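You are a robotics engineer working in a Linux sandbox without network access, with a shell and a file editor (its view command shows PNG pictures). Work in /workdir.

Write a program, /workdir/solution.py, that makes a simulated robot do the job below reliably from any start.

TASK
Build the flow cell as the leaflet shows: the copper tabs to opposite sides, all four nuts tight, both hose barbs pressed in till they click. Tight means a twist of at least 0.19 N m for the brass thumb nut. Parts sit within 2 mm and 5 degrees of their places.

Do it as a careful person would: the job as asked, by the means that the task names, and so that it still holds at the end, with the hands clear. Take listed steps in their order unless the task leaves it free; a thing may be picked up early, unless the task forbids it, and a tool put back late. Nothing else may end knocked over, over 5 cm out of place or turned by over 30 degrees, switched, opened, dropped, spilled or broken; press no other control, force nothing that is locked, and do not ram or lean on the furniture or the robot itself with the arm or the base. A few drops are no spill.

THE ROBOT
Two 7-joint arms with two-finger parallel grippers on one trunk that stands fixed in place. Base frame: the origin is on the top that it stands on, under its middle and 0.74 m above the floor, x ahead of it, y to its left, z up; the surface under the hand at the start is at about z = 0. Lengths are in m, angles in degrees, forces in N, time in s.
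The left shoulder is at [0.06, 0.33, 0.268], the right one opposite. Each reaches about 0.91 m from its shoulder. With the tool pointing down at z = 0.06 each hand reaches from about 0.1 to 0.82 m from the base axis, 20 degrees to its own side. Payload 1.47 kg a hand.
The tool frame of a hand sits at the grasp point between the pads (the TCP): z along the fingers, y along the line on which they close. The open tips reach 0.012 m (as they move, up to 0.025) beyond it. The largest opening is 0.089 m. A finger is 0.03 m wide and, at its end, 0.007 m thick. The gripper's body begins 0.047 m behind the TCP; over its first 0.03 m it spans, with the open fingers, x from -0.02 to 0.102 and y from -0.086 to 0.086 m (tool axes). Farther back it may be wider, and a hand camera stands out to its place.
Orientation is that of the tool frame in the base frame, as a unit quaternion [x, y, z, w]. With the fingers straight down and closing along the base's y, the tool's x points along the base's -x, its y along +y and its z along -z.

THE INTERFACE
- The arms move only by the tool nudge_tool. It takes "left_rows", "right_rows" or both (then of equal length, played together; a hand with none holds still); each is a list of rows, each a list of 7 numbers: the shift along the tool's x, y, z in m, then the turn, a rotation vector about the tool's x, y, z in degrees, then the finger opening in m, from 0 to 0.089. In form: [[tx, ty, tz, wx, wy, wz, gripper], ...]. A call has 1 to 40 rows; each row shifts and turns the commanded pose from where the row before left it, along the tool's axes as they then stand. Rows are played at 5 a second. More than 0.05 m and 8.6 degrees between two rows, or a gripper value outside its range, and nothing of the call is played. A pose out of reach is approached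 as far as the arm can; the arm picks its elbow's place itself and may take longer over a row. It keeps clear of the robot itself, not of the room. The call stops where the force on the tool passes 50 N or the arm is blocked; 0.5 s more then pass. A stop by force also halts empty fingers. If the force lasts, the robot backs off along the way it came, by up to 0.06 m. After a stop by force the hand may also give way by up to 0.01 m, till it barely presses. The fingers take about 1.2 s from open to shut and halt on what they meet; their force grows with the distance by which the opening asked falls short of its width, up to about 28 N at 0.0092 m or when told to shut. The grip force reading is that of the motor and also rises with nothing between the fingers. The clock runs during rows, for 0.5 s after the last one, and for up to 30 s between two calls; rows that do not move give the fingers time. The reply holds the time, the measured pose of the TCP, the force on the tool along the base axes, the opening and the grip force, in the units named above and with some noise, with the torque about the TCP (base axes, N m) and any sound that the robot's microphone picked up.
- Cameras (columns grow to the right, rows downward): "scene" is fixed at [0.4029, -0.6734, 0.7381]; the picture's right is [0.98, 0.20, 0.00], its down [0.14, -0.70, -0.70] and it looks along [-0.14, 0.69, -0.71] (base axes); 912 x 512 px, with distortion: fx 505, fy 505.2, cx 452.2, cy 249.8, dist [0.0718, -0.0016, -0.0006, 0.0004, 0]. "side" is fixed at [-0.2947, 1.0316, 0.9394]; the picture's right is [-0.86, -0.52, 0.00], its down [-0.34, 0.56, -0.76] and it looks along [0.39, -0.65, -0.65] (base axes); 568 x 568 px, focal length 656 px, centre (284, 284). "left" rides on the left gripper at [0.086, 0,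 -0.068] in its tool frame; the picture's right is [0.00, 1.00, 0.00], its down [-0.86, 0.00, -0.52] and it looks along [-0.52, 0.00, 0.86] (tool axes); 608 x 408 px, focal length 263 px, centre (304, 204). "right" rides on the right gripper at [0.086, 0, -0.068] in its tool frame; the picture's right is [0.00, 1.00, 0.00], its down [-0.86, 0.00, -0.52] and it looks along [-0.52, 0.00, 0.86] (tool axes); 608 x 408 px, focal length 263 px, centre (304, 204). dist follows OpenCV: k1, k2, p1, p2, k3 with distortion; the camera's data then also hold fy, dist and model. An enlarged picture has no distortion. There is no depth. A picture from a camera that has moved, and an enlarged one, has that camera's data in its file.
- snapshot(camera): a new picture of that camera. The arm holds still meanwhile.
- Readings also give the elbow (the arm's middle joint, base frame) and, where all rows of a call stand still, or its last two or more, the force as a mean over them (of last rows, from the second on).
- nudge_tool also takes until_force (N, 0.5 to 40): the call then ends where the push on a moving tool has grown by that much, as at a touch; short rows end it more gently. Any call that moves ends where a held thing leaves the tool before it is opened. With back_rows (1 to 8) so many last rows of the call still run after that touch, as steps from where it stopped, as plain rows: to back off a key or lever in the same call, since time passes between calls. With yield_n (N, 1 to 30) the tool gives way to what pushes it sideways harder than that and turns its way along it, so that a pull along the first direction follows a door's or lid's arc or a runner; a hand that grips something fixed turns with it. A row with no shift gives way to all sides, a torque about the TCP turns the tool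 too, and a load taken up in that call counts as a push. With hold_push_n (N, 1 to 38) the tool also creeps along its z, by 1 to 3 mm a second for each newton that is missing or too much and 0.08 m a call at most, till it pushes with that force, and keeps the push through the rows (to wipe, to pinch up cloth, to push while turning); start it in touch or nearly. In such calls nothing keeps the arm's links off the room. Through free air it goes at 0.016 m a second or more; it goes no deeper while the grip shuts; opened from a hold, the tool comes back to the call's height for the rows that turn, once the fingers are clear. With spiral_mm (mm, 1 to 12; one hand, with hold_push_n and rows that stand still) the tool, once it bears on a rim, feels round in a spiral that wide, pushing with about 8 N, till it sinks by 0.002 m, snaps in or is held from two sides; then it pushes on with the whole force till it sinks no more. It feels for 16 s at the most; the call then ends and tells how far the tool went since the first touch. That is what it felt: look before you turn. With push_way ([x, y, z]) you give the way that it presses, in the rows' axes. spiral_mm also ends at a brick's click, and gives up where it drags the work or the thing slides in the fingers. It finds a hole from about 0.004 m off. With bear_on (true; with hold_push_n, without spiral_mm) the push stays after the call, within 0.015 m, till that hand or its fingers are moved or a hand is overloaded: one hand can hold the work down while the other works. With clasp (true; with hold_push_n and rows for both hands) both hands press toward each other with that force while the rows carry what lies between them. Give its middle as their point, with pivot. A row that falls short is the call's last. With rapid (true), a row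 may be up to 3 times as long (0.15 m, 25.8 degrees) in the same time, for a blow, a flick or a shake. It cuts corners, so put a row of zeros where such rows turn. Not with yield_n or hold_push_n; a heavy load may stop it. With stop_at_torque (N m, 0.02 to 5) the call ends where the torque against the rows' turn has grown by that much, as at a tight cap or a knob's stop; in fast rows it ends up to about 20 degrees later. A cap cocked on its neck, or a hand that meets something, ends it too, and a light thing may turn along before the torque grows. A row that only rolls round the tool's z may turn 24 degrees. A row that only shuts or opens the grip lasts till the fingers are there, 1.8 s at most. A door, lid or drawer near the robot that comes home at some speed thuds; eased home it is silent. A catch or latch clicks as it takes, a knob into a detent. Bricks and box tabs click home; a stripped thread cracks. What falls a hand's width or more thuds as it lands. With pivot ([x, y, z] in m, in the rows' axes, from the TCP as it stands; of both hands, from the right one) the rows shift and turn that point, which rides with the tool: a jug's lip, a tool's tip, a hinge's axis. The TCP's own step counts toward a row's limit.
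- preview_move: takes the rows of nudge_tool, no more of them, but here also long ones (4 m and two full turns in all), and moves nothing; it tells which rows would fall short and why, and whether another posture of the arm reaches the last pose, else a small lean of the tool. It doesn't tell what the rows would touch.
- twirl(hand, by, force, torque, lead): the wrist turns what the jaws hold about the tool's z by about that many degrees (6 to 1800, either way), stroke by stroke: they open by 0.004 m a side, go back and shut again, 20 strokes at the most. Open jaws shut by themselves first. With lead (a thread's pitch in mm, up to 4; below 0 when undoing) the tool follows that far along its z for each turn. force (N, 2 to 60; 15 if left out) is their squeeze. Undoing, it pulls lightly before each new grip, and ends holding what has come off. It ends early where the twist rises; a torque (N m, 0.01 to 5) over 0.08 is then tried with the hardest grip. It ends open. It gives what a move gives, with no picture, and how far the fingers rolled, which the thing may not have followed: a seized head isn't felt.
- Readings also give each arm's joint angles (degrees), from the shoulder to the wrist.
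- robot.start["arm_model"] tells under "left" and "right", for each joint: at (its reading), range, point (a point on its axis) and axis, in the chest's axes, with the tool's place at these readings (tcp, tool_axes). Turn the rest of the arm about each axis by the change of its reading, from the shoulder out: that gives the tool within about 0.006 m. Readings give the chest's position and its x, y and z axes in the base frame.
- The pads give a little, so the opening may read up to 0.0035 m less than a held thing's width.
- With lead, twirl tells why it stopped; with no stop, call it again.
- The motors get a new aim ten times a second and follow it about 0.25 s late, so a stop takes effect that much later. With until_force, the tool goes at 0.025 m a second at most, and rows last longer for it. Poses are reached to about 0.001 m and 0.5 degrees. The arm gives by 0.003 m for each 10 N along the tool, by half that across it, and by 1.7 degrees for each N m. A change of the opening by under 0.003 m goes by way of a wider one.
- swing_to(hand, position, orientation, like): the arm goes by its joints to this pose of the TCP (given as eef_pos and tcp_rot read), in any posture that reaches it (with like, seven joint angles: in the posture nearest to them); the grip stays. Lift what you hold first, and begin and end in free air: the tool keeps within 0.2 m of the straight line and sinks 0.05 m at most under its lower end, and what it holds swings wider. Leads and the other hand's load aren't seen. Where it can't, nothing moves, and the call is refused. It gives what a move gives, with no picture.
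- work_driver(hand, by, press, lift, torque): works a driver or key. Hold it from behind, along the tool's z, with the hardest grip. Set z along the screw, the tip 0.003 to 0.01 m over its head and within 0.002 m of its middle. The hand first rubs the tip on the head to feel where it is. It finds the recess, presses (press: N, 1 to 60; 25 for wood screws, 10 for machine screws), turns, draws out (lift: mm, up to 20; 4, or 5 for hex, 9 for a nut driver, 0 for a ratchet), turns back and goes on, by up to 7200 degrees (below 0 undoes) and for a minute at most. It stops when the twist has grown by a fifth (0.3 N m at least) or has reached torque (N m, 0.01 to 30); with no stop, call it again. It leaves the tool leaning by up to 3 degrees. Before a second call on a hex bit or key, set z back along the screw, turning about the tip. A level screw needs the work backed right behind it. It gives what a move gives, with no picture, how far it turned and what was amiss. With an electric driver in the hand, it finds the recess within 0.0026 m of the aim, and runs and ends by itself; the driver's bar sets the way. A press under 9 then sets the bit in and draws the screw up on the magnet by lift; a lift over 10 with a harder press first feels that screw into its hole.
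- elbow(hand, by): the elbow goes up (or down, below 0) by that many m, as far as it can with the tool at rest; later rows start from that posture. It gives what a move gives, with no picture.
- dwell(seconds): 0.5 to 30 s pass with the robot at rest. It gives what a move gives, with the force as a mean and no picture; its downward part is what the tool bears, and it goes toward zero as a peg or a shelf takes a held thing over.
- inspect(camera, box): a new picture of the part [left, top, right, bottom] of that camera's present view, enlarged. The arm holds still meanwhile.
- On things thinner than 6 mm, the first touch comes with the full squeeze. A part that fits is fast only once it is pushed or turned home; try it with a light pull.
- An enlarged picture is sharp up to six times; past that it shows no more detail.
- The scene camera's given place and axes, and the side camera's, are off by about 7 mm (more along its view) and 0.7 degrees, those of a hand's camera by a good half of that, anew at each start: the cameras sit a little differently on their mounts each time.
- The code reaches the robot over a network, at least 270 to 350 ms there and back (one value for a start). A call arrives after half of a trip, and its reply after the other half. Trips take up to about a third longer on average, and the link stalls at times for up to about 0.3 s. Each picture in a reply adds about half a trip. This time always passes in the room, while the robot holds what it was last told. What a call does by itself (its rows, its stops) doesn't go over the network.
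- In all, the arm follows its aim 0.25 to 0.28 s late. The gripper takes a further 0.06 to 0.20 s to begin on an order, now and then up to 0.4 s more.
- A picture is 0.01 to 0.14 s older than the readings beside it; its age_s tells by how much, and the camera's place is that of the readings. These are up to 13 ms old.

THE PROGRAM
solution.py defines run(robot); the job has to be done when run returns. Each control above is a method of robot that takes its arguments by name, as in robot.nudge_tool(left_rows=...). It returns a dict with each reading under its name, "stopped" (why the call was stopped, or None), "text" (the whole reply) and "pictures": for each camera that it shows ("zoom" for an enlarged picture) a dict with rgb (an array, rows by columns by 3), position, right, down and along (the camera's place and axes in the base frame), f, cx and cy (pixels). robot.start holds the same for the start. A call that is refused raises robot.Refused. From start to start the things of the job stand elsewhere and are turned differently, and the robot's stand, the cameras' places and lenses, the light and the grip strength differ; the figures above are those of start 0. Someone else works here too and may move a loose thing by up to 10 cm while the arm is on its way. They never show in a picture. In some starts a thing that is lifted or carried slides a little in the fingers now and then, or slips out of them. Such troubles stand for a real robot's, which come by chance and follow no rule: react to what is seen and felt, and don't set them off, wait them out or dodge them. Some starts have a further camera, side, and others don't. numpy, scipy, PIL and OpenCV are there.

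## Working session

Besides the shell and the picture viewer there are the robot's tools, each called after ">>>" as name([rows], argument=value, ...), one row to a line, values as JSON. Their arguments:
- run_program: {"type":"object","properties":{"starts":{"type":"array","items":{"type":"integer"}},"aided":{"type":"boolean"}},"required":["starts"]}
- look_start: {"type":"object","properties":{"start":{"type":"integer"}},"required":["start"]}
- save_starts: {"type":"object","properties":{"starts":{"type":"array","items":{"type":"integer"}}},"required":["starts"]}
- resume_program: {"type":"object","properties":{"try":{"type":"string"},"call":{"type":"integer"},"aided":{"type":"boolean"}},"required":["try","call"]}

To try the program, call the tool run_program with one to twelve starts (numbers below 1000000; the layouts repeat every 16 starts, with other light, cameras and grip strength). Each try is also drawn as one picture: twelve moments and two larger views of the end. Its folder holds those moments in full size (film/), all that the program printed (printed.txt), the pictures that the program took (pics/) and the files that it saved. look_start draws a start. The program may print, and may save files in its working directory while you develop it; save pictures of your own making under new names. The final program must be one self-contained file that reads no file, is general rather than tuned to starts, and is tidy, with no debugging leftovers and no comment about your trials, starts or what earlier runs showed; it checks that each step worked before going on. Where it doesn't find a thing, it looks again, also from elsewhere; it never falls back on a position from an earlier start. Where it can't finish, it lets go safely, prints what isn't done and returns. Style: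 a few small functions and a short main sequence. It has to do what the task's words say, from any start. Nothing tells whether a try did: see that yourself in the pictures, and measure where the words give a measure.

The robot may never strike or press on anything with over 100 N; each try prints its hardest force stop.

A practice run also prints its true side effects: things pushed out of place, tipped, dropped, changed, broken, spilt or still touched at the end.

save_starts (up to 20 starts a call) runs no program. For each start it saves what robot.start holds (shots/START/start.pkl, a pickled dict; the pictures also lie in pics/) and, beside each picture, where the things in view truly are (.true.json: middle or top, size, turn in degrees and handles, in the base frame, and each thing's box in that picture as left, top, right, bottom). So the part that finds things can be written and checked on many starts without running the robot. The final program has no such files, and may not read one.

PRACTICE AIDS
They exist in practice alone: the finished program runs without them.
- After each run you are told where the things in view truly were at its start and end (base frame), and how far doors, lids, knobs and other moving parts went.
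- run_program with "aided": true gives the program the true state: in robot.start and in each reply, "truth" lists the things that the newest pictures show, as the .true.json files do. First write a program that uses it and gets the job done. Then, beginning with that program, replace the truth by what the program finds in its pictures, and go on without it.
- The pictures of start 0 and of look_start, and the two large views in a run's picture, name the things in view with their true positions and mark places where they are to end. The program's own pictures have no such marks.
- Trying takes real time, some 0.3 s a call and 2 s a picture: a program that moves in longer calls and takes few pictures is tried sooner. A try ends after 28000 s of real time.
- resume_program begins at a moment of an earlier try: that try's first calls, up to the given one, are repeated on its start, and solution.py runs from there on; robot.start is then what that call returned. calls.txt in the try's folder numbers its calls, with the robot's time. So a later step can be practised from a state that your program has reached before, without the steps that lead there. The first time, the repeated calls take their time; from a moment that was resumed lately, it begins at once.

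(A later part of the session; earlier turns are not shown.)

```bash
cd /workdir && cp -r src /workdir/src_v1 && ls runs/022_start0 | head -30 && grep -v "     . nudge" runs/022_start0/log.txt | cut -c1-220 | head -150
```

```text
calls.txt
d0061_calib.pkl
d0078_calib.pkl
d0086_graphite.pkl
d0094_graphite.pkl
d0102_collector.pkl
d0114_cell.pkl
d0116_cell.pkl
d0124_cell.pkl
d0132_graphite.pkl
d0144_cell.pkl
d0146_cell.pkl
d0156_cell.pkl
d0167_gasket.pkl
d0179_cell.pkl
d0181_cell.pkl
d0191_cell.pkl
d0201_membrane.pkl
d0213_cell.pkl
d0215_cell.pkl
d0224_cell.pkl
d0232_gasket.pkl
d0244_cell.pkl
d0246_cell.pkl
d0254_cell.pkl
d0262_graphite.pkl
d0274_cell.pkl
d0276_cell.pkl
d0286_cell.pkl
d0294_collector.pkl
61 98s calibrated right 5 (309.6 79.9 0.0 y90.0 t0.0) 0.754 [ 2.3 -3.4 -4.8] [2.9 0.  2.4]
78 133s calibrated left 5 (309.4 79.7 -0.0 y89.9 t0.0) 0.821 [ 2.9 -0.   2.1] [-2.6 -2.4  1.3]
78 133s listed collector (442.5 420.0 13.0 y0.0 t0.0) 0.887
78 133s listed collector (442.5 335.0 13.0 y0.0 t0.0) 0.854
78 133s listed end plate (155.0 -167.5 0.0 y132.0 t0.0) 0.737
78 133s listed gasket (235.0 262.5 13.0 y12.0 t0.0) 0.825
78 133s listed gasket (437.5 250.0 13.0 y0.0 t0.0) 0.821
78 133s listed graphite (592.5 442.5 0.0 y18.0 t0.0) 0.885
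78 133s listed graphite (340.0 540.0 0.0 y156.0 t0.0) 0.845
78 133s listed insulator (195.0 430.0 13.0 y12.0 t0.0) 0.888
78 133s listed membrane (177.5 512.5 13.0 y12.0 t0.0) 0.810
78 133s listed barb (400.0 25.0 0.0 y0.0 t0.0) 1.192
78 133s listed barb (440.0 -352.5 0.0 y0.0 t0.0) 1.186
78 133s listed nut (142.5 55.0 0.0 y0.0 t0.0) 0.772
78 133s listed nut (422.5 82.5 0.0 y0.0 t0.0) 0.704
78 133s listed nut (355.0 202.5 0.0 y0.0 t0.0) 0.679
78 133s listed nut (412.5 135.0 0.0 y0.0 t0.0) 0.659
78 133s listed washer (492.5 -75.0 0.0 y0.0 t0.0) 0.805
78 133s listed washer (487.5 10.0 0.0 y0.0 t0.0) 0.793
78 133s listed washer (465.0 170.0 0.0 y0.0 t0.0) 0.761
78 133s listed washer (250.0 -40.0 0.0 y0.0 t0.0) 0.693
81 168s sighted graphite [[-0.850 (597.5 445.0 0.0 y18.0 t0.0)] [-0.174 (642.5 467.5 13.0 y18.0 t0.0)] [-0.126 (485.0 452.5 0.0 y168.0 t0.0)]]
85 173s sighted graphite [[-0.884 (595.0 445.0 0.0 y18.0 t0.0)] [-0.152 (545.0 447.5 13.0 y6.0 t0.0)] [-0.107 (640.0 467.5 13.0 y18.0 t0.0)]]
86 173s measured [[(594.3 442.0 -0.0 y16.1 t0.0) 0.990 graphite]]
89 179s sighted graphite [[-0.932 (342.5 547.5 0.0 y156.0 t0.0)] [-0.225 (392.5 540.0 13.0 y162.0 t0.0)] [-0.160 (295.0 565.0 0.0 y162.0 t0.0)]]
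93 184s sighted graphite [[-0.882 (342.5 545.0 0.0 y156.0 t0.0)] [-0.136 (295.0 562.5 0.0 y162.0 t0.0)] [-0.131 (390.0 527.5 0.0 y162.0 t0.0)]]
94 184s measured [[(339.3 546.4 -0.1 y157.8 t0.0) 0.997 graphite]]
94 184s ==== collector (442.5 420.0 13.0 y0.0 t0.0)
97 188s sighted collector [[-0.950 (442.5 432.5 0.0 y0.0 t0.0)] [-0.282 (487.5 410.0 13.0 y156.0 t0.0)] [-0.236 (487.5 342.5 0.0 y0.0 t0.0)]]
101 193s sighted collector [[-0.961 (442.5 420.0 13.0 y0.0 t0.0)] [-0.261 (492.5 427.5 13.0 y-162.0 t0.0)] [-0.222 (490.0 342.5 13.0 y-162.0 t0.0)]]
102 193s measured [[(443.0 420.6 13.9 y-2.0 t0.0) 0.985 collector]]
102 193s plan left (0.0 0.0 20.3 y-0.0 t0.0) (443.0 420.6 34.2 y-2.0 t0.0)
105 197s hover (443.0 420.8 13.7 y-2.0 t0.1) 0.976
108 203s early 0.620
114 212s cell collector (0.8 1.7 112.1 y-0.1 t0.3) 0.962 moved 0.791 base (309.2 79.1 -0.0 y89.8 t0.0) 0.560
116 215s cell collector (-0.0 1.8 74.5 y-0.4 t0.4) 0.965 moved 0.425 base (309.3 79.4 -0.0 y90.1 t0.0) 0.729
118 220s entry (0.1 -0.2 64.6 y0.0 t0.0) [0. 0.]
120 226s seated (0.1 -0.2 20.5 y0.0 t0.0) False
124 231s cell collector (1.5 -0.2 20.1 y0.2 t0.2) 0.871 moved 1.881 base (309.2 79.4 -0.0 y89.9 t0.0) 0.862
124 231s ==== graphite (594.3 442.0 -0.0 y16.1 t0.0)
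127 236s sighted graphite [[-0.904 (591.8 457.0 13.0 y18.0 t0.0)] [-0.125 (549.3 429.5 0.0 y24.0 t0.0)] [-0.117 (641.8 457.0 0.0 y12.0 t0.0)]]
131 245s sighted graphite [[-0.891 (591.8 444.5 0.0 y18.0 t0.0)] [-0.119 (639.3 462.0 0.0 y24.0 t0.0)] [-0.112 (544.3 427.0 0.0 y18.0 t0.0)]]
132 245s measured [[(594.4 441.5 -0.5 y16.0 t0.0) 0.984 graphite]]
132 245s plan left (0.0 0.0 26.3 y-0.0 t0.0) (594.4 441.5 25.8 y16.0 t0.0)
135 253s hover (594.4 441.6 -0.4 y15.9 t0.2) 0.924
138 259s early 0.584
144 268s cell graphite (-1.3 2.7 113.3 y179.8 t0.2) 0.966 moved 1.734 base (309.2 79.7 -0.0 y90.1 t0.0) 0.627
146 271s cell graphite (1.0 0.7 75.0 y-179.9 t0.2) 0.931 moved 0.638 base (309.1 79.8 -0.0 y89.9 t0.0) 0.771
150 278s entry (-0.2 0.6 63.5 y-179.9 t0.0) [0. 0.]
152 284s seated (0.0 -0.3 22.3 y-179.9 t0.0) False
156 289s cell graphite (-0.2 -0.2 22.0 y179.8 t0.4) 0.886 moved 0.478 base (309.2 79.7 -0.0 y90.0 t0.0) 0.802
156 289s ==== gasket (235.0 262.5 13.0 y12.0 t0.0)
162 307s sighted gasket [[-0.862 (235.0 275.0 0.0 y12.0 t0.0)] [-0.220 (165.0 260.0 0.0 y12.0 t0.0)] [-0.211 (302.5 295.0 0.0 y18.0 t0.0)]]
166 317s sighted gasket [[-0.882 (235.0 262.5 13.0 y12.0 t0.0)] [-0.213 (302.5 282.5 13.0 y18.0 t0.0)] [-0.209 (170.0 245.0 13.0 y18.0 t0.0)]]
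167 317s measured [[(236.2 263.3 13.8 y13.1 t0.0) 1.000 gasket]]
167 317s plan right (0.0 0.0 20.3 y-0.0 t0.0) (236.2 263.3 34.1 y13.1 t0.0)
170 321s hover (237.1 263.7 14.8 y13.1 t0.3) 0.996
173 327s early -0.077
179 336s cell gasket (-1.9 1.1 111.0 y0.5 t0.4) 0.995 moved 1.284 base (309.6 80.1 -0.0 y90.0 t0.0) 0.692
181 340s cell gasket (1.9 -0.4 73.9 y-0.1 t0.2) 0.967 moved 0.265 base (309.5 79.7 -0.0 y89.9 t0.0) 0.814
185 346s entry (-0.3 0.4 65.2 y-0.1 t0.0) [0. 0.]
187 351s seated (-0.1 0.0 37.4 y-0.1 t0.0) False
191 355s cell gasket (0.3 -0.0 34.8 y-0.3 t0.4) 0.915 moved 1.102 base (309.7 80.1 -0.0 y90.0 t0.0) 0.824
191 355s ==== membrane (177.5 512.5 13.0 y12.0 t0.0)
196 367s sighted membrane [[-0.905 (167.5 502.5 0.0 y12.0 t0.0)] [-0.207 (242.5 522.5 13.0 y6.0 t0.0)] [-0.188 (100.0 487.5 0.0 y12.0 t0.0)]]
200 372s sighted membrane [[-0.829 (177.5 512.5 13.0 y12.0 t0.0)] [-0.202 (242.5 530.0 13.0 y18.0 t0.0)] [-0.188 (112.5 492.5 13.0 y18.0 t0.0)]]
201 372s measured [[(178.0 511.8 13.7 y13.1 t0.0) 0.986 membrane]]
201 372s plan left (0.0 0.0 20.8 y-0.0 t0.0) (178.0 511.8 34.5 y13.1 t0.0)
204 377s hover (178.4 511.9 15.1 y13.0 t0.4) 1.000
207 383s early -0.108
213 393s cell membrane (1.2 1.8 114.2 y-0.2 t0.2) 0.981 moved 1.252 base (309.4 79.4 -0.0 y89.9 t0.0) 0.631
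215 396s cell membrane (0.7 -0.4 75.0 y0.0 t0.3) 0.977 moved 0.701 base (309.4 79.4 -0.0 y89.7 t0.0) 0.735
218 402s entry (0.1 -0.0 64.2 y0.0 t0.0) [0. 0.]
220 407s seated (0.4 -0.2 37.4 y0.0 t0.0) False
224 411s cell membrane (0.7 0.1 36.5 y-0.2 t0.9) 0.895 moved 0.523 base (309.4 79.3 -0.0 y89.9 t0.0) 0.802
224 411s ==== gasket (437.5 250.0 13.0 y0.0 t0.0)
227 416s sighted gasket [[-0.864 (440.0 240.0 0.0 y174.0 t0.0)] [-0.215 (510.0 237.5 0.0 y0.0 t0.0)] [-0.213 (370.0 240.0 0.0 y0.0 t0.0)]]
231 421s sighted gasket [[-0.884 (437.5 250.0 13.0 y0.0 t0.0)] [-0.219 (505.0 250.0 13.0 y0.0 t0.0)] [-0.202 (370.0 252.5 13.0 y0.0 t0.0)]]
232 421s measured [[(437.4 250.7 13.6 y-2.0 t0.0) 0.996 gasket]]
232 421s plan left (0.0 0.0 20.3 y-0.0 t0.0) (437.4 250.7 33.9 y-2.0 t0.0)
235 426s hover (437.8 250.8 14.9 y-2.0 t0.2) 0.996
238 431s early 0.017
244 441s cell gasket (0.6 0.1 112.5 y179.9 t0.3) 0.967 moved 1.099 base (309.4 79.8 -0.0 y89.8 t0.0) 0.675
246 444s cell gasket (-0.4 -0.0 75.5 y-179.9 t0.2) 0.981 moved 0.778 base (309.3 79.6 -0.0 y89.8 t0.0) 0.718
248 449s entry (-0.3 -0.3 62.9 y179.6 t0.2) [0. 0.]
250 453s seated (-0.1 0.1 42.5 y-179.8 t0.2) False
254 458s cell gasket (-1.1 0.3 39.9 y179.7 t1.7) 0.780 moved 1.034 base (309.4 79.8 -0.0 y90.0 t0.0) 0.772
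254 458s ==== graphite (339.3 546.4 -0.1 y157.8 t0.0)
257 463s sighted graphite [[-0.908 (341.8 531.4 13.0 y156.0 t0.0)] [-0.206 (301.8 561.4 0.0 y156.0 t0.0)] [-0.122 (389.3 513.9 13.0 y162.0 t0.0)]]
261 468s sighted graphite [[-0.896 (341.8 543.9 0.0 y156.0 t0.0)] [-0.148 (294.3 561.4 0.0 y162.0 t0.0)] [-0.121 (389.3 526.4 0.0 y162.0 t0.0)]]
262 468s measured [[(339.3 546.5 -0.5 y157.8 t0.0) 0.987 graphite]]
262 468s plan left (0.0 0.0 26.3 y-0.0 t0.0) (339.3 546.5 25.8 y157.8 t0.0)
265 476s hover (339.1 546.8 0.5 y157.9 t0.3) 0.994
268 482s early -0.006
274 495s cell graphite (0.2 1.7 116.2 y-179.8 t0.3) 0.966 moved 0.868 base (309.2 79.7 -0.0 y90.0 t0.0) 0.624
276 498s cell graphite (-0.4 0.3 76.0 y179.8 t0.4) 0.880 moved 0.642 base (309.6 79.8 -0.0 y89.9 t0.0) 0.781
280 505s entry (0.0 -0.4 64.4 y-179.8 t0.2) [0. 0.]
282 510s seated (0.1 0.0 43.2 y179.8 t0.2) False
286 514s cell graphite (0.2 0.3 42.5 y179.7 t0.1) 0.887 moved 0.887 base (309.2 79.8 -0.0 y90.0 t0.0) 0.806
286 514s ==== collector (442.5 335.0 13.0 y0.0 t0.0)
289 519s sighted collector [[-0.946 (442.5 347.5 0.0 y0.0 t0.0)] [-0.280 (492.5 345.0 0.0 y0.0 t0.0)] [-0.193 (397.5 325.0 13.0 y24.0 t0.0)]]
293 524s sighted collector [[-0.952 (440.0 335.0 13.0 y0.0 t0.0)] [-0.266 (490.0 342.5 13.0 y-162.0 t0.0)] [-0.174 (390.0 342.5 0.0 y180.0 t0.0)]]
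294 524s measured [[(440.0 335.7 13.6 y-1.9 t0.0) 0.947 collector]]
294 524s plan left (0.0 0.0 20.3 y-0.0 t0.0) (440.0 335.7 33.9 y-1.9 t0.0)
297 528s hover (439.9 335.6 13.9 y-2.0 t0.3) 0.971
300 535s early -0.138
306 544s cell collector (-0.0 0.5 113.9 y180.0 t0.3) 0.945 moved 1.243 base (309.2 79.7 -0.0 y90.0 t0.1) 0.614
308 547s cell collector (0.4 0.5 75.6 y179.9 t0.3) 0.935 moved 0.723 base (309.2 79.6 -0.0 y90.1 t0.1) 0.796
310 552s entry (-0.9 0.0 63.9 y-179.9 t0.3) [0. 0.]
311 554s seated (-0.8 -0.4 56.8 y179.9 t0.2) False
315 559s cell collector (-1.0 -0.1 54.7 y179.8 t0.5) 0.845 moved 1.234 base (309.3 79.4 -0.0 y90.1 t0.2) 0.743
315 559s ==== insulator (195.0 430.0 13.0 y12.0 t0.0)
318 566s sighted insulator [[-0.875 (185.0 420.0 0.0 y12.0 t0.0)] [-0.189 (97.5 325.0 13.0 y54.0 t0.0)] [-0.178 (232.5 437.5 13.0 y18.0 t0.0)]]
322 570s sighted insulator [[-0.853 (197.5 427.5 13.0 y12.0 t0.0)] [-0.153 (150.0 410.0 0.0 y6.0 t0.0)] [-0.131 (97.5 325.0 13.0 y60.0 t0.0)]]
323 570s measured [[(197.2 428.6 13.4 y13.0 t0.0) 0.927 insulator]]
323 570s plan left (-3.9 0.0 24.4 y-0.0 t15.0) (193.4 427.7 37.9 y13.0 t15.0)
326 577s hover (198.0 429.2 14.8 y13.1 t0.2) 0.987
329 583s early 0.599
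335 593s cell insulator (-1.6 4.2 112.6 y180.0 t0.6) 0.849 moved 2.468 base (309.3 79.2 -0.0 y90.2 t0.3) 0.632
337 596s cell insulator (-1.0 -0.1 75.1 y-179.8 t1.0) 0.904 moved 0.622 base (309.3 79.7 -0.0 y90.0 t0.6) 0.854
339 600s entry (-0.2 -0.1 63.8 y179.7 t1.0) [0. 0.]
340 603s seated (-0.2 0.0 58.7 y179.7 t1.0) False
344 607s cell insulator (0.1 0.4 57.7 y179.8 t2.0) 0.947 moved 0.549 base (309.5 79.2 -0.0 y90.0 t1.0) 0.797
344 607s ==== end plate (155.0 -167.5 0.0 y132.0 t0.0)
349 620s sighted end plate [[-0.766 (155.0 -167.5 0.0 y132.0 t0.0)] [-0.159 (202.5 -130.0 0.0 y126.0 t0.0)] [-0.144 (92.5 -95.0 0.0 y132.0 t0.0)]]
353 625s sighted end plate [[-0.784 (155.0 -167.5 0.0 y132.0 t0.0)] [-0.177 (202.5 -130.0 0.0 y126.0 t0.0)] [-0.144 (92.5 -95.0 0.0 y132.0 t0.0)]]
354 625s measured [[(155.2 -166.3 5.7 y130.0 t8.3) 0.305 end plate]]
354 625s TROUBLE putting in the end plate it is not where it seemed to be
398 690s listed end plate (277.5 -477.5 0.0 y90.0 t0.0) 0.365
398 690s listed barb (400.0 22.5 0.0 y0.0 t0.0) 1.178
398 690s listed barb (440.0 -352.5 0.0 y0.0 t0.0) 1.166
398 690s listed nut (142.5 55.0 0.0 y0.0 t0.0) 0.735
398 690s listed nut (422.5 82.5 0.0 y0.0 t0.0) 0.705
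398 690s listed nut (412.5 135.0 0.0 y0.0 t0.0) 0.701
398 690s listed nut (355.0 202.5 0.0 y0.0 t0.0) 0.480
398 690s listed washer (492.5 -75.0 0.0 y0.0 t0.0) 0.845
398 690s listed washer (487.5 10.0 0.0 y0.0 t0.0) 0.818
398 690s listed washer (250.0 -40.0 0.0 y0.0 t0.0) 0.790
398 690s listed washer (467.5 170.0 0.0 y0.0 t0.0) 0.757
398 690s ==== end plate (277.5 -477.5 0.0 y90.0 t0.0)
403 713s sighted end plate [[-0.215 (280.0 -490.0 0.0 y96.0 t0.0)] [-0.111 (352.5 -450.0 0.0 y18.0 t0.0)]]
407 718s sighted end plate [[-0.295 (267.5 -470.0 0.0 y0.0 t0.0)] [-0.117 (277.5 -397.5 0.0 y90.0 t0.0)] [-0.109 (355.0 -457.5 0.0 y12.0 t0.0)]]
408 718s measured [[(255.8 -473.5 -3.1 y6.0 t0.0) 0.236 end plate]]
408 718s TROUBLE putting in the end plate it is not where it seemed to be
452 782s listed end plate (352.5 -465.0 0.0 y0.0 t0.0) 0.185
452 782s listed barb (440.0 -352.5 0.0 y0.0 t0.0) 1.199
452 782s listed barb (400.0 25.0 0.0 y0.0 t0.0) 1.187
452 782s listed nut (142.5 55.0 0.0 y0.0 t0.0) 0.774
452 782s listed nut (352.5 202.5 0.0 y0.0 t0.0) 0.700
452 782s listed nut (412.5 135.0 0.0 y0.0 t0.0) 0.699
```

```bash
cd /workdir && ls runs/022_start0/k*endplate* runs/022_start3/k*endplate* runs/022_start5/k*endplate* runs/022_start11/k*endplate* | head -60; for s in 3 5 11; do echo == $s; grep -v "     . nudge" runs/022_start$s/log.txt | grep -A40 -m1 "==== end plate" | grep -v listed | cut -c1-250; done
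```

```text
runs/022_start0/k053_354_endplate.jpg
runs/022_start0/k054_354_endplate.jpg
runs/022_start0/k055_408_endplate.jpg
runs/022_start0/k056_408_endplate.jpg
runs/022_start0/k057_462_endplate.jpg
runs/022_start0/k058_462_endplate.jpg
runs/022_start0/k059_514_endplate.jpg
runs/022_start0/k060_514_endplate.jpg
runs/022_start0/k061_568_endplate.jpg
runs/022_start0/k062_568_endplate.jpg
runs/022_start0/k063_620_endplate.jpg
runs/022_start0/k064_620_endplate.jpg
runs/022_start0/k065_674_endplate.jpg
runs/022_start0/k066_674_endplate.jpg
runs/022_start0/k067_728_endplate.jpg
runs/022_start0/k068_728_endplate.jpg
runs/022_start11/k054_360_endplate.jpg
runs/022_start11/k055_360_endplate.jpg
runs/022_start11/k056_363_hoverendplate.jpg
runs/022_start11/k057_379_endplate.jpg
runs/022_start11/k058_379_endplate.jpg
runs/022_start11/k059_384_hoverendplate.jpg
runs/022_start11/k060_393_cellendplate.jpg
runs/022_start11/k061_395_cellendplate.jpg
runs/022_start11/k062_403_cellendplate.jpg
runs/022_start11/k063_411_endplate.jpg
runs/022_start11/k064_411_endplate.jpg
runs/022_start11/k065_414_hoverendplate.jpg
runs/022_start11/k066_423_cellendplate.jpg
runs/022_start11/k067_425_cellendplate.jpg
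runs/022_start11/k068_448_endplate.jpg
runs/022_start11/k069_448_endplate.jpg
runs/022_start11/k070_451_hoverendplate.jpg
runs/022_start11/k071_477_endplate.jpg
runs/022_start11/k072_477_endplate.jpg
runs/022_start11/k073_480_hoverendplate.jpg
runs/022_start11/k074_489_cellendplate.jpg
runs/022_start11/k075_491_cellendplate.jpg
runs/022_start11/k076_508_endplate.jpg
runs/022_start11/k077_508_endplate.jpg
runs/022_start11/k078_511_hoverendplate.jpg
runs/022_start11/k079_520_cellendplate.jpg
runs/022_start11/k080_537_endplate.jpg
runs/022_start11/k081_537_endplate.jpg
runs/022_start11/k082_540_hoverendplate.jpg
runs/022_start11/k083_549_cellendplate.jpg
runs/022_start11/k084_566_endplate.jpg
runs/022_start11/k085_566_endplate.jpg
runs/022_start11/k086_569_hoverendplate.jpg
runs/022_start11/k087_578_cellendplate.jpg
runs/022_start3/k053_367_endplate.jpg
runs/022_start3/k054_367_endplate.jpg
runs/022_start3/k055_384_endplate.jpg
runs/022_start3/k056_384_endplate.jpg
runs/022_start3/k057_402_endplate.jpg
runs/022_start3/k058_402_endplate.jpg
runs/022_start3/k059_420_endplate.jpg
runs/022_start3/k060_420_endplate.jpg
runs/022_start3/k061_438_endplate.jpg
runs/022_start3/k062_438_endplate.jpg
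== 3
350 632s ==== end plate (152.5 -182.5 0.0 y78.0 t0.0)
356 650s sighted end plate [[-0.805 (152.5 -180.0 0.0 y78.0 t0.0)] [-0.183 (92.5 -167.5 0.0 y78.0 t0.0)] [-0.176 (215.0 -190.0 0.0 y84.0 t0.0)]]
358 650s preview left hand would fall short: row 4, 5, 6, 7, 8, 9, 10, 11 (row 4: joint 1 at its end (1 is at the shoulder); short by 0.002 m and 4.0 degrees; another posture of the arm reaches the last pose)
360 656s     l swing 0  (149.7 2.3 248.4 y152.0 t10.8) F [0.6 0.  1.1] w88.9/0 J [137 -47 -44 142 -42 77 -95] {'stops so far': '2, the hardest at 60 N'} 
361 658s     l swing 0  (156.7 4.2 247.8 y-135.9 t10.7) F [-0.2  0.3 -0.1] w88.9/0 J [108 -24 -25 134 -19 76 -44] {'stops so far': '2, the hardest at 60 N'} 
362 660s     l swing 0  (164.4 6.8 248.0 y-63.8 t11.0) F [ 0.2  0.2 -0.3] w88.9/0 J [81 -17 -9 129 -1 78 9] {'stops so far': '2, the hardest at 60 N'} 
363 662s     l swing 0  (170.6 8.6 248.0 y0.1 t10.9) F [-0.8 -0.6 -0.4] w88.9/0 J [62 -22 2 135 11 72 60] {'stops so far': '2, the hardest at 60 N'} 
366 665s sighted end plate [[-0.798 (152.5 -182.5 0.0 y78.0 t0.0)] [-0.172 (215.0 -190.0 0.0 y84.0 t0.0)] [-0.147 (175.0 -87.5 0.0 y78.0 t0.0)]]
367 665s measured [[(153.3 -180.9 -0.3 y76.4 t0.0) 0.894 end plate]]
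367 665s plan left (0.0 0.0 37.9 y-0.0 t0.0) (153.3 -180.9 37.6 y76.4 t0.0)
368 665s preview left hand would fall short: row 4, 5, 6 (row 4: the arm would meet the other arm; short by 0.014 m and 11.0 degrees; no clear posture reaches the last pose from here; it does with the tool turned by [4.0, 15.0, 0.0] degrees about the
370 671s     l swing 0  (146.5 2.2 247.6 y38.3 t5.4) F [0.4 0.8 0.4] w43.4/0 J [71 -28 1 141 6 66 108] {'stops so far': '2, the hardest at 60 N'} 
371 673s     l swing 0  (120.9 -4.6 247.5 y76.6 t0.1) F [ 0.   0.1 -0.3] w43.4/0 J [63 -27 14 139 7 68 150] {'stops so far': '2, the hardest at 60 N'} 
372 673s preview left hand would fall short: row 3, 4, 5 (row 3: the arm would meet the other arm; short by 0.014 m and 0.0 degrees; no clear posture reaches the last pose from here; it does with the tool turned by [4.0, 15.0, 0.0] degrees about the 
374 677s     l swing 0  (120.8 -4.5 248.2 y76.3 t0.2) F [0.  0.1 0.6] w43.4/0 J [9 -52 53 136 39 84 119] {'stops so far': '2, the hardest at 60 N'} 
375 681s     l swing 0  (121.0 -4.4 248.6 y76.4 t0.2) F [-0.8 -0.5  0.5] w43.4/0 J [-82 27 165 138 -8 68 163] {'stops so far': '2, the hardest at 60 N'} 
376 681s preview left hand would fall short: row 3, 4, 5 (row 3: the arm would meet the other arm; short by 0.015 m and 0.0 degrees; no clear posture reaches the last pose from here; it does with the tool turned by [4.0, 15.0, 0.0] degrees about the 
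376 681s TROUBLE putting in the end plate no hand gets at it
376 681s ==== end plate (153.3 -180.9 -0.3 y76.4 t0.0)
379 685s sighted end plate [[-0.823 (153.3 -180.9 0.0 y78.0 t0.0)] [-0.183 (93.3 -163.4 0.0 y72.0 t0.0)] [-0.176 (213.3 -193.4 0.0 y78.0 t0.0)]]
383 690s sighted end plate [[-0.805 (153.3 -180.9 0.0 y78.0 t0.0)] [-0.175 (213.3 -193.4 0.0 y78.0 t0.0)] [-0.151 (173.3 -88.4 0.0 y78.0 t0.0)]]
384 690s measured [[(153.1 -180.9 -0.2 y76.4 t0.0) 0.935 end plate]]
384 690s plan left (0.0 0.0 37.9 y-0.0 t0.0) (153.1 -180.9 37.7 y76.4 t0.0)
385 690s preview left hand would fall short: row 4, 5, 6 (row 4: the arm would meet the other arm; short by 0.015 m and 12.0 degrees; no clear posture reaches the last pose from here; it does with the tool turned by [3.0, 15.0, 0.0] degrees about the
387 696s     l swing 0  (156.1 4.7 247.9 y22.9 t7.5) F [0.7 0.3 0.3] w44.3/0 J [-33 62 124 136 -41 84 134] {'stops so far': '2, the hardest at 60 N'} 
388 700s     l swing 0  (136.2 -0.6 248.2 y53.6 t3.4) F [ 0.  -0.9 -0.4] w44.3/0 J [75 -28 0 141 3 65 128] {'stops so far': '2, the hardest at 60 N'} 
389 702s     l swing 0  (120.9 -4.3 247.8 y76.6 t0.2) F [ 0.9  0.2 -0.1] w44.3/0 J [68 -27 10 139 5 68 152] {'stops so far': '2, the hardest at 60 N'} 
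390 702s preview left hand would fall short: row 3, 4, 5 (row 3: the arm would meet the other arm; short by 0.014 m and 0.0 degrees; no clear posture reaches the last pose from here; it does with the tool turned by [4.0, 15.0, 0.0] degrees about the 
392 706s     l swing 0  (120.5 -4.1 247.6 y76.5 t0.1) F [-0.2  0.9 -0.6] w44.3/0 J [11 -50 52 136 37 82 121] {'stops so far': '2, the hardest at 60 N'} 
393 709s     l swing 0  (121.3 -3.8 247.7 y76.4 t0.1) F [-0.9  0.2  0.1] w44.3/0 J [-83 27 165 139 -8 68 163] {'stops so far': '2, the hardest at 60 N'} 
394 709s preview left hand would fall short: row 3, 4, 5 (row 3: the arm would meet the other arm; short by 0.015 m and 0.0 degrees; no clear posture reaches the last pose from here; it does with the tool turned by [4.0, 15.0, 0.0] degrees about the 
394 709s TROUBLE putting in the end plate no hand gets at it
394 709s ==== end plate (153.1 -180.9 -0.2 y76.4 t0.0)
397 713s sighted end plate [[-0.817 (153.1 -180.9 0.0 y78.0 t0.0)] [-0.182 (93.1 -165.9 0.0 y78.0 t0.0)] [-0.175 (215.6 -188.4 0.0 y84.0 t0.0)]]
401 718s sighted end plate [[-0.804 (153.1 -180.9 0.0 y78.0 t0.0)] [-0.173 (213.1 -193.4 0.0 y78.0 t0.0)] [-0.150 (173.1 -88.4 0.0 y78.0 t0.0)]]
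402 718s measured [[(153.1 -180.9 -0.3 y76.5 t0.0) 0.930 end plate]]
402 718s plan left (0.0 0.0 37.9 y-0.0 t0.0) (153.1 -180.9 37.6 y76.5 t0.0)
403 718s preview left hand would fall short: row 4, 5, 6 (row 4: the arm would meet the other arm; short by 0.016 m and 13.0 degrees; no clear posture reaches the last pose from here; it does with the tool turned by [3.0, 15.0, 0.0] degrees about the
405 724s     l swing 0  (155.8 4.4 248.2 y23.0 t7.6) F [0.  0.  0.8] w43.6/0 J [-33 61 124 136 -41 84 134] {'stops so far': '2, the hardest at 60 N'} 
406 728s     l swing 0  (135.3 -0.8 247.7 y53.8 t3.2) F [ 0.4  0.2 -0.4] w43.6/0 J [75 -28 0 141 3 65 128] {'stops so far': '2, the hardest at 60 N'} 
407 729s     l swing 0  (121.1 -4.0 248.1 y76.7 t0.1) F [-0.1 -0.4  0.3] w43.6/0 J [68 -27 10 139 5 68 152] {'stops so far': '2, the hardest at 60 N'} 
== 5
506 930s ==== end plate (115.0 142.5 0.0 y60.0 t0.0)
511 944s sighted end plate [[-0.768 (112.5 142.5 0.0 y60.0 t0.0)] [-0.175 (167.5 107.5 0.0 y60.0 t0.0)] [-0.153 (67.5 60.0 0.0 y60.0 t0.0)]]
515 949s sighted end plate [[-0.774 (112.5 142.5 0.0 y54.0 t0.0)] [-0.178 (165.0 105.0 0.0 y54.0 t0.0)] [-0.138 (165.0 222.5 0.0 y60.0 t0.0)]]
516 949s measured [[(114.2 141.8 0.0 y56.9 t0.0) 0.937 end plate]]
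516 949s plan right (3.3 0.0 41.0 y180.0 t15.0) (116.0 144.6 41.0 y-123.1 t15.0)
519 959s hover (113.2 141.8 1.0 y57.0 t0.3) 0.945
522 965s early -0.560
528 973s cell end plate (-1.3 -3.6 110.5 y0.0 t7.1) 0.914 moved 1.543 base (309.6 179.7 -0.0 y89.7 t4.1) 0.614
530 976s cell end plate (0.6 -0.3 97.5 y-0.5 t12.2) 0.926 moved 0.685 base (309.5 179.4 -0.0 y90.2 t7.0) 0.658
533 981s entry (-0.0 0.1 84.5 y-0.2 t12.2) [0. 0.]
535 985s seated (0.8 -0.2 62.9 y0.2 t12.2) False
539 990s cell end plate (-0.6 0.2 62.6 y0.4 t24.7) 0.895 moved 6.039 base (309.4 178.1 -0.0 y89.7 t12.2) 0.704
539 990s TROUBLE putting in the end plate it is not seen in its place
539 990s ==== end plate (309.2 177.5 67.0 y90.1 t13.5)
543 1003s sighted end plate [[-0.771 (311.7 177.6 65.0 y90.0 t0.0)] [-0.335 (279.2 265.1 0.0 y0.0 t0.0)] [-0.180 (371.7 177.6 65.0 y90.0 t0.0)]]
547 1013s sighted end plate [[-0.750 (309.2 180.1 65.0 y90.0 t0.0)] [-0.175 (276.7 265.1 0.0 y0.0 t0.0)] [-0.135 (309.2 87.6 65.0 y90.0 t0.0)]]
548 1013s measured [[(310.0 180.3 62.6 y90.1 t0.0) 0.920 end plate]]
548 1013s plan right (0.0 0.0 37.9 y-0.0 t0.0) (310.0 180.3 100.5 y90.1 t0.0)
551 1022s hover (310.6 181.0 63.7 y90.2 t0.6) 0.891
554 1028s early 0.812
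560 1035s cell end plate (0.1 -1.0 92.9 y-0.4 t20.9) 0.902 moved 1.444 base (307.3 178.8 -0.0 y89.9 t20.9) 0.152
560 1035s TROUBLE putting in the end plate the base is not made out
563 1040s set down [3.652 (240.0 -70.0 0.0 y150.0 t0.0)]
569 1052s ==== end plate (240.3 -70.5 6.9 y149.9 t0.2)
572 1056s sighted end plate [[-0.729 (245.2 -73.0 0.0 y150.0 t0.0)] [-0.182 (202.7 -115.5 13.0 y144.0 t0.0)] [-0.181 (285.2 -23.0 0.0 y150.0 t0.0)]]
576 1062s sighted end plate [[-0.713 (242.7 -73.0 0.0 y150.0 t0.0)] [-0.176 (275.2 -18.0 0.0 y150.0 t0.0)] [-0.118 (210.2 -128.0 0.0 y150.0 t0.0)]]
577 1062s measured [[(241.8 -70.2 3.6 y149.5 t0.0) 0.897 end plate]]
577 1062s plan right (0.0 0.0 37.9 y180.0 t0.0) (241.8 -70.2 41.5 y-30.5 t0.0)
580 1068s hover (241.4 -70.6 4.4 y149.6 t0.4) 0.528
583 1075s early -0.618
589 1085s cell end plate (-1.3 -1.5 91.7 y179.4 t21.1) 0.899 moved 2.325 base (312.5 177.1 -0.0 y95.2 t20.9) 0.173
589 1085s TROUBLE putting in the end plate the base is not made out
592 1090s set down [3.655 (240.0 -70.0 0.0 y150.0 t0.0)]
598 1103s ==== end plate (241.3 -70.2 11.6 y150.1 t0.2)
601 1106s sighted end plate [[-0.816 (238.8 -70.3 0.0 y150.0 t0.0)] [-0.193 (273.8 -17.8 0.0 y150.0 t0.0)] [-0.171 (208.8 -122.8 0.0 y150.0 t0.0)]]
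605 1112s sighted end plate [[-0.787 (238.8 -70.3 0.0 y150.0 t0.0)] [-0.171 (271.3 -15.3 0.0 y150.0 t0.0)] [-0.143 (321.3 -117.8 0.0 y150.0 t0.0)]]
606 1112s measured [[(240.1 -69.3 -0.4 y149.8 t0.0) 0.914 end plate]]
606 1112s plan right (0.0 0.0 37.9 y180.0 t0.0) (240.1 -69.3 37.5 y-30.2 t0.0)
609 1118s hover (240.0 -70.0 0.9 y149.8 t0.6) 0.890
612 1124s early -0.149
618 1134s cell end plate (-2.0 -0.5 89.8 y179.9 t20.9) 0.889 moved 2.223 base (313.8 176.7 -0.0 y96.3 t20.9) 0.174
== 11
350 595s ==== end plate (285.0 -235.0 0.0 y102.0 t0.0)
355 610s sighted end plate [[-0.793 (285.0 -235.0 0.0 y102.0 t0.0)] [-0.202 (345.0 -222.5 0.0 y102.0 t0.0)] [-0.150 (260.0 -142.5 0.0 y108.0 t0.0)]]
359 615s sighted end plate [[-0.782 (285.0 -235.0 0.0 y102.0 t0.0)] [-0.187 (345.0 -222.5 0.0 y102.0 t0.0)] [-0.143 (267.5 -142.5 0.0 y102.0 t0.0)]]
360 615s measured [[(285.1 -235.9 -0.2 y102.3 t0.0) 0.921 end plate]]
360 615s plan left (0.0 0.0 37.9 y180.0 t0.0) (285.1 -235.9 37.7 y-77.7 t0.0)
363 620s hover (285.3 -236.2 0.3 y102.3 t0.3) 0.910
366 626s early -0.498
368 630s TROUBLE putting in the end plate the fingers missed it
371 635s ==== end plate (285.1 -235.9 -0.2 y102.3 t0.0)
374 639s sighted end plate [[-0.571 (235.1 -260.9 0.0 y102.0 t0.0)] [-0.193 (297.6 -248.4 0.0 y102.0 t0.0)] [-0.153 (227.6 -168.4 0.0 y90.0 t0.0)]]
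378 644s sighted end plate [[-0.603 (232.6 -260.9 0.0 y102.0 t0.0)] [-0.203 (295.1 -248.4 0.0 y102.0 t0.0)] [-0.140 (215.1 -168.4 0.0 y102.0 t0.0)]]
379 644s measured [[(233.2 -262.2 -0.4 y102.9 t0.0) 0.901 end plate]]
379 644s plan right (-3.3 0.0 41.0 y180.0 t15.0) (234.0 -265.5 40.6 y-77.1 t15.0)
384 658s hover (233.5 -262.3 -0.1 y103.0 t0.1) 0.892
387 665s early 0.268
393 673s cell end plate (0.4 -1.5 112.6 y-0.2 t3.8) 0.887 moved 0.518 base (310.5 -19.1 -0.0 y90.2 t2.2) 0.471
395 675s cell end plate (0.7 -0.9 100.5 y-0.0 t6.6) 0.893 moved 0.720 base (309.5 -19.0 -0.0 y90.1 t3.8) 0.895
397 679s entry (-0.9 0.7 88.0 y-0.0 t6.5) [0. 0.]
399 684s seated (-0.3 -0.3 62.9 y-0.0 t6.5) False
403 688s cell end plate (-0.2 -0.5 62.5 y-0.1 t13.4) 0.856 moved 1.377 base (309.6 -19.0 -0.0 y90.1 t6.5) 0.896
403 688s TROUBLE putting in the end plate it is not seen in its place
403 688s ==== end plate (310.1 -19.3 63.7 y90.1 t7.2)
406 692s sighted end plate [[-0.783 (310.0 -21.6 65.0 y90.0 t0.0)] [-0.320 (322.5 75.9 0.0 y0.0 t0.0)] [-0.191 (305.0 28.4 39.0 y0.0 t0.0)]]
410 702s sighted end plate [[-0.727 (307.5 -19.1 65.0 y90.0 t0.0)] [-0.162 (325.0 73.4 0.0 y0.0 t0.0)] [-0.154 (247.5 -24.1 65.0 y96.0 t0.0)]]
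411 702s measured [[(310.0 -19.3 62.9 y90.2 t0.0) 0.856 end plate]]
411 702s plan right (0.0 0.0 37.9 y-0.0 t0.0) (310.0 -19.3 100.9 y90.2 t0.0)
414 709s hover (310.4 -19.0 63.5 y90.0 t0.4) 0.911
417 715s early 0.341
423 726s cell end plate (1.1 -0.5 101.4 y-179.5 t19.4) 0.895 moved 0.746 base (310.3 -19.6 -0.0 y89.5 t11.3) 0.605
425 728s cell end plate (-0.6 -0.2 77.5 y-179.5 t32.9) 0.905 moved 0.176 base (309.5 -18.7 -0.0 y89.1 t19.4) 0.520
429 734s entry (-0.2 -0.1 57.3 y-180.0 t32.9) [0. 0.]
430 736s seated (-0.2 -0.2 55.3 y-180.0 t32.9) False
430 736s TROUBLE putting in the end plate it does not go down
433 740s set down [1.744 (440.0 70.0 0.0 y-90.0 t0.0)]
440 753s ==== end plate (439.8 69.9 0.9 y-90.2 t0.0)
443 756s sighted end plate [[-0.836 (439.8 69.9 0.0 y90.0 t0.0)] [-0.192 (502.3 69.9 0.0 y90.0 t0.0)] [-0.172 (377.3 64.9 0.0 y96.0 t0.0)]]
447 766s sighted end plate [[-0.811 (439.8 69.9 0.0 y90.0 t0.0)] [-0.169 (377.3 67.4 0.0 y96.0 t0.0)] [-0.153 (439.8 -22.6 0.0 y90.0 t0.0)]]
448 766s measured [[(440.5 69.5 -0.4 y89.8 t0.0) 0.921 end plate]]
448 766s plan right (0.0 0.0 37.9 y-0.0 t0.0) (440.5 69.5 37.6 y89.8 t0.0)
451 772s hover (440.6 69.7 0.7 y90.0 t0.3) 0.905
454 778s early -1.156
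```

```bash
cd /workdir && grep -n -B14 -A8 "passed its limit" runs/022_start3/log.txt | grep -v sighted | cut -c1-260 | head -70
```

```text
78-116 211s cell collector (0.7 0.3 75.6 y-1.0 t0.3) 0.924 moved 0.331 base (310.8 -119.4 -0.0 y90.1 t0.0) 0.694
79-117 213s     l nudge 2  (310.2 -119.8 90.7 y90.2 t0.3) F [-1.2 -0.1 -0.6] w51.8/28 J   
80-118 216s     l nudge 8 {'until_force': 8} (310.0 -119.7 83.7 y90.2 t0.3) F [-0.3 -0.5 -1.2] w51.8/27 J [82 21 -22 117 11 44 143]  
81-118 216s entry (-0.1 -0.1 63.9 y0.0 t0.0) [0. 0.]
82-119 219s     l nudge 15 {'until_force': 10} (309.6 -119.1 43.3 y90.2 t0.3) F [-0.4 -0.4 -0.8] w51.8/27 J [80 25 -20 118 14 38 141]  
83-120 221s     l nudge 10 {'until_force': 5} (310.1 -119.6 40.4 y90.2 t0.3) F [-0.5  0.3  0.2] w51.8/28 J [80 26 -20 118 14 38 141] {'stopped': 'stopped in row 7 (left hand): FORCE', 'stopped in row 7 (left hand)': "the force on the tool changed by as much as
84-120 221s seated (0.0 -0.1 20.6 y0.0 t0.1) False
85-121 223s     l nudge 2  (310.1 -119.6 40.4 y90.2 t0.3) F [-0.6  0.   0.5] w58.4/0 J   
86-122 225s     l nudge 4  (310.2 -119.7 53.0 y90.2 t0.3) F [-0.5  0.3 -0.2] w58.4/0 J   
87-123 227s     l nudge 4  (311.0 -118.3 151.6 y90.2 t0.3) F [0.  0.2 0.1] w58.4/0 J   
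88-124 227s cell collector (0.9 0.1 20.3 y0.1 t0.1) 0.890 moved 1.554 base (310.6 -119.6 -0.0 y89.9 t0.0) 0.806
89-124 227s ==== graphite (559.9 191.9 -0.5 y110.9 t0.0)
90-126 232s     l nudge 15  (573.9 272.4 154.3 y80.0 t10.9) F [0.4 1.  0.5] w88.5/0 J [42 19 -43 111 28 60 65]  
92:130 237s     l nudge 14  (632.5 225.1 161.3 y13.7 t7.2) F [ 2.1 -5.6 -1.3] w88.5/0 J [30 31 -28 88 21 70 11] {'stopped': 'stopped in row 13 (left hand): the force on the tool passed its limit at 60 N (the readings are from after the stop)', 'stops so far': 
93:130 237s TROUBLE putting in the graphite the left hand was stopped in row 13 (left hand): the force on the tool passed its limit at 60 N (the readings are from after the stop); the commanded pose is now the measured one
94-130 237s ==== graphite (564.9 206.9 13.0 y108.0 t0.0)
95:132 239s     l nudge 5  (630.8 231.0 165.2 y17.5 t8.9) F [-0.6 -0.1 -0.2] w88.5/0 J [30 34 -29 83 18 76 16] {'stopped': 'stopped in row 5 (left hand): the force on the tool passed its limit at 52 N (the readings are from after the stop)', 'stops so far': '2
96:132 239s TROUBLE putting in the graphite the left hand was stopped in row 5 (left hand): the force on the tool passed its limit at 52 N (the readings are from after the stop); the commanded pose is now the measured one
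97-132 239s ==== graphite (564.9 206.9 13.0 y108.0 t0.0)
98-134 241s     l nudge 4  (632.2 225.0 163.4 y19.0 t9.1) F [-34.3  -9.3   0.6] w88.5/0 J  {'stops so far': '2, the hardest at 60 N'} 
100-138 247s     l nudge 14  (562.0 282.5 173.1 y100.9 t11.2) F [-0.7 -0.5 -0.3] w88.5/0 J [41 13 -43 114 24 58 87] {'stops so far': '2, the hardest at 60 N'} 
102-140 247s measured [[(559.7 191.6 -0.7 y111.1 t0.0) 0.950 graphite]]
103-140 247s plan left (0.0 0.0 26.3 y-0.0 t0.0) (559.7 191.6 25.6 y111.1 t0.0)
104-142 251s     l nudge 6  (560.6 192.5 104.4 y111.3 t1.1) F [ 0.2 -0.7  0. ] w62.2/0 J [54 25 -42 113 22 51 112] {'stops so far': '2, the hardest at 60 N'} 
```

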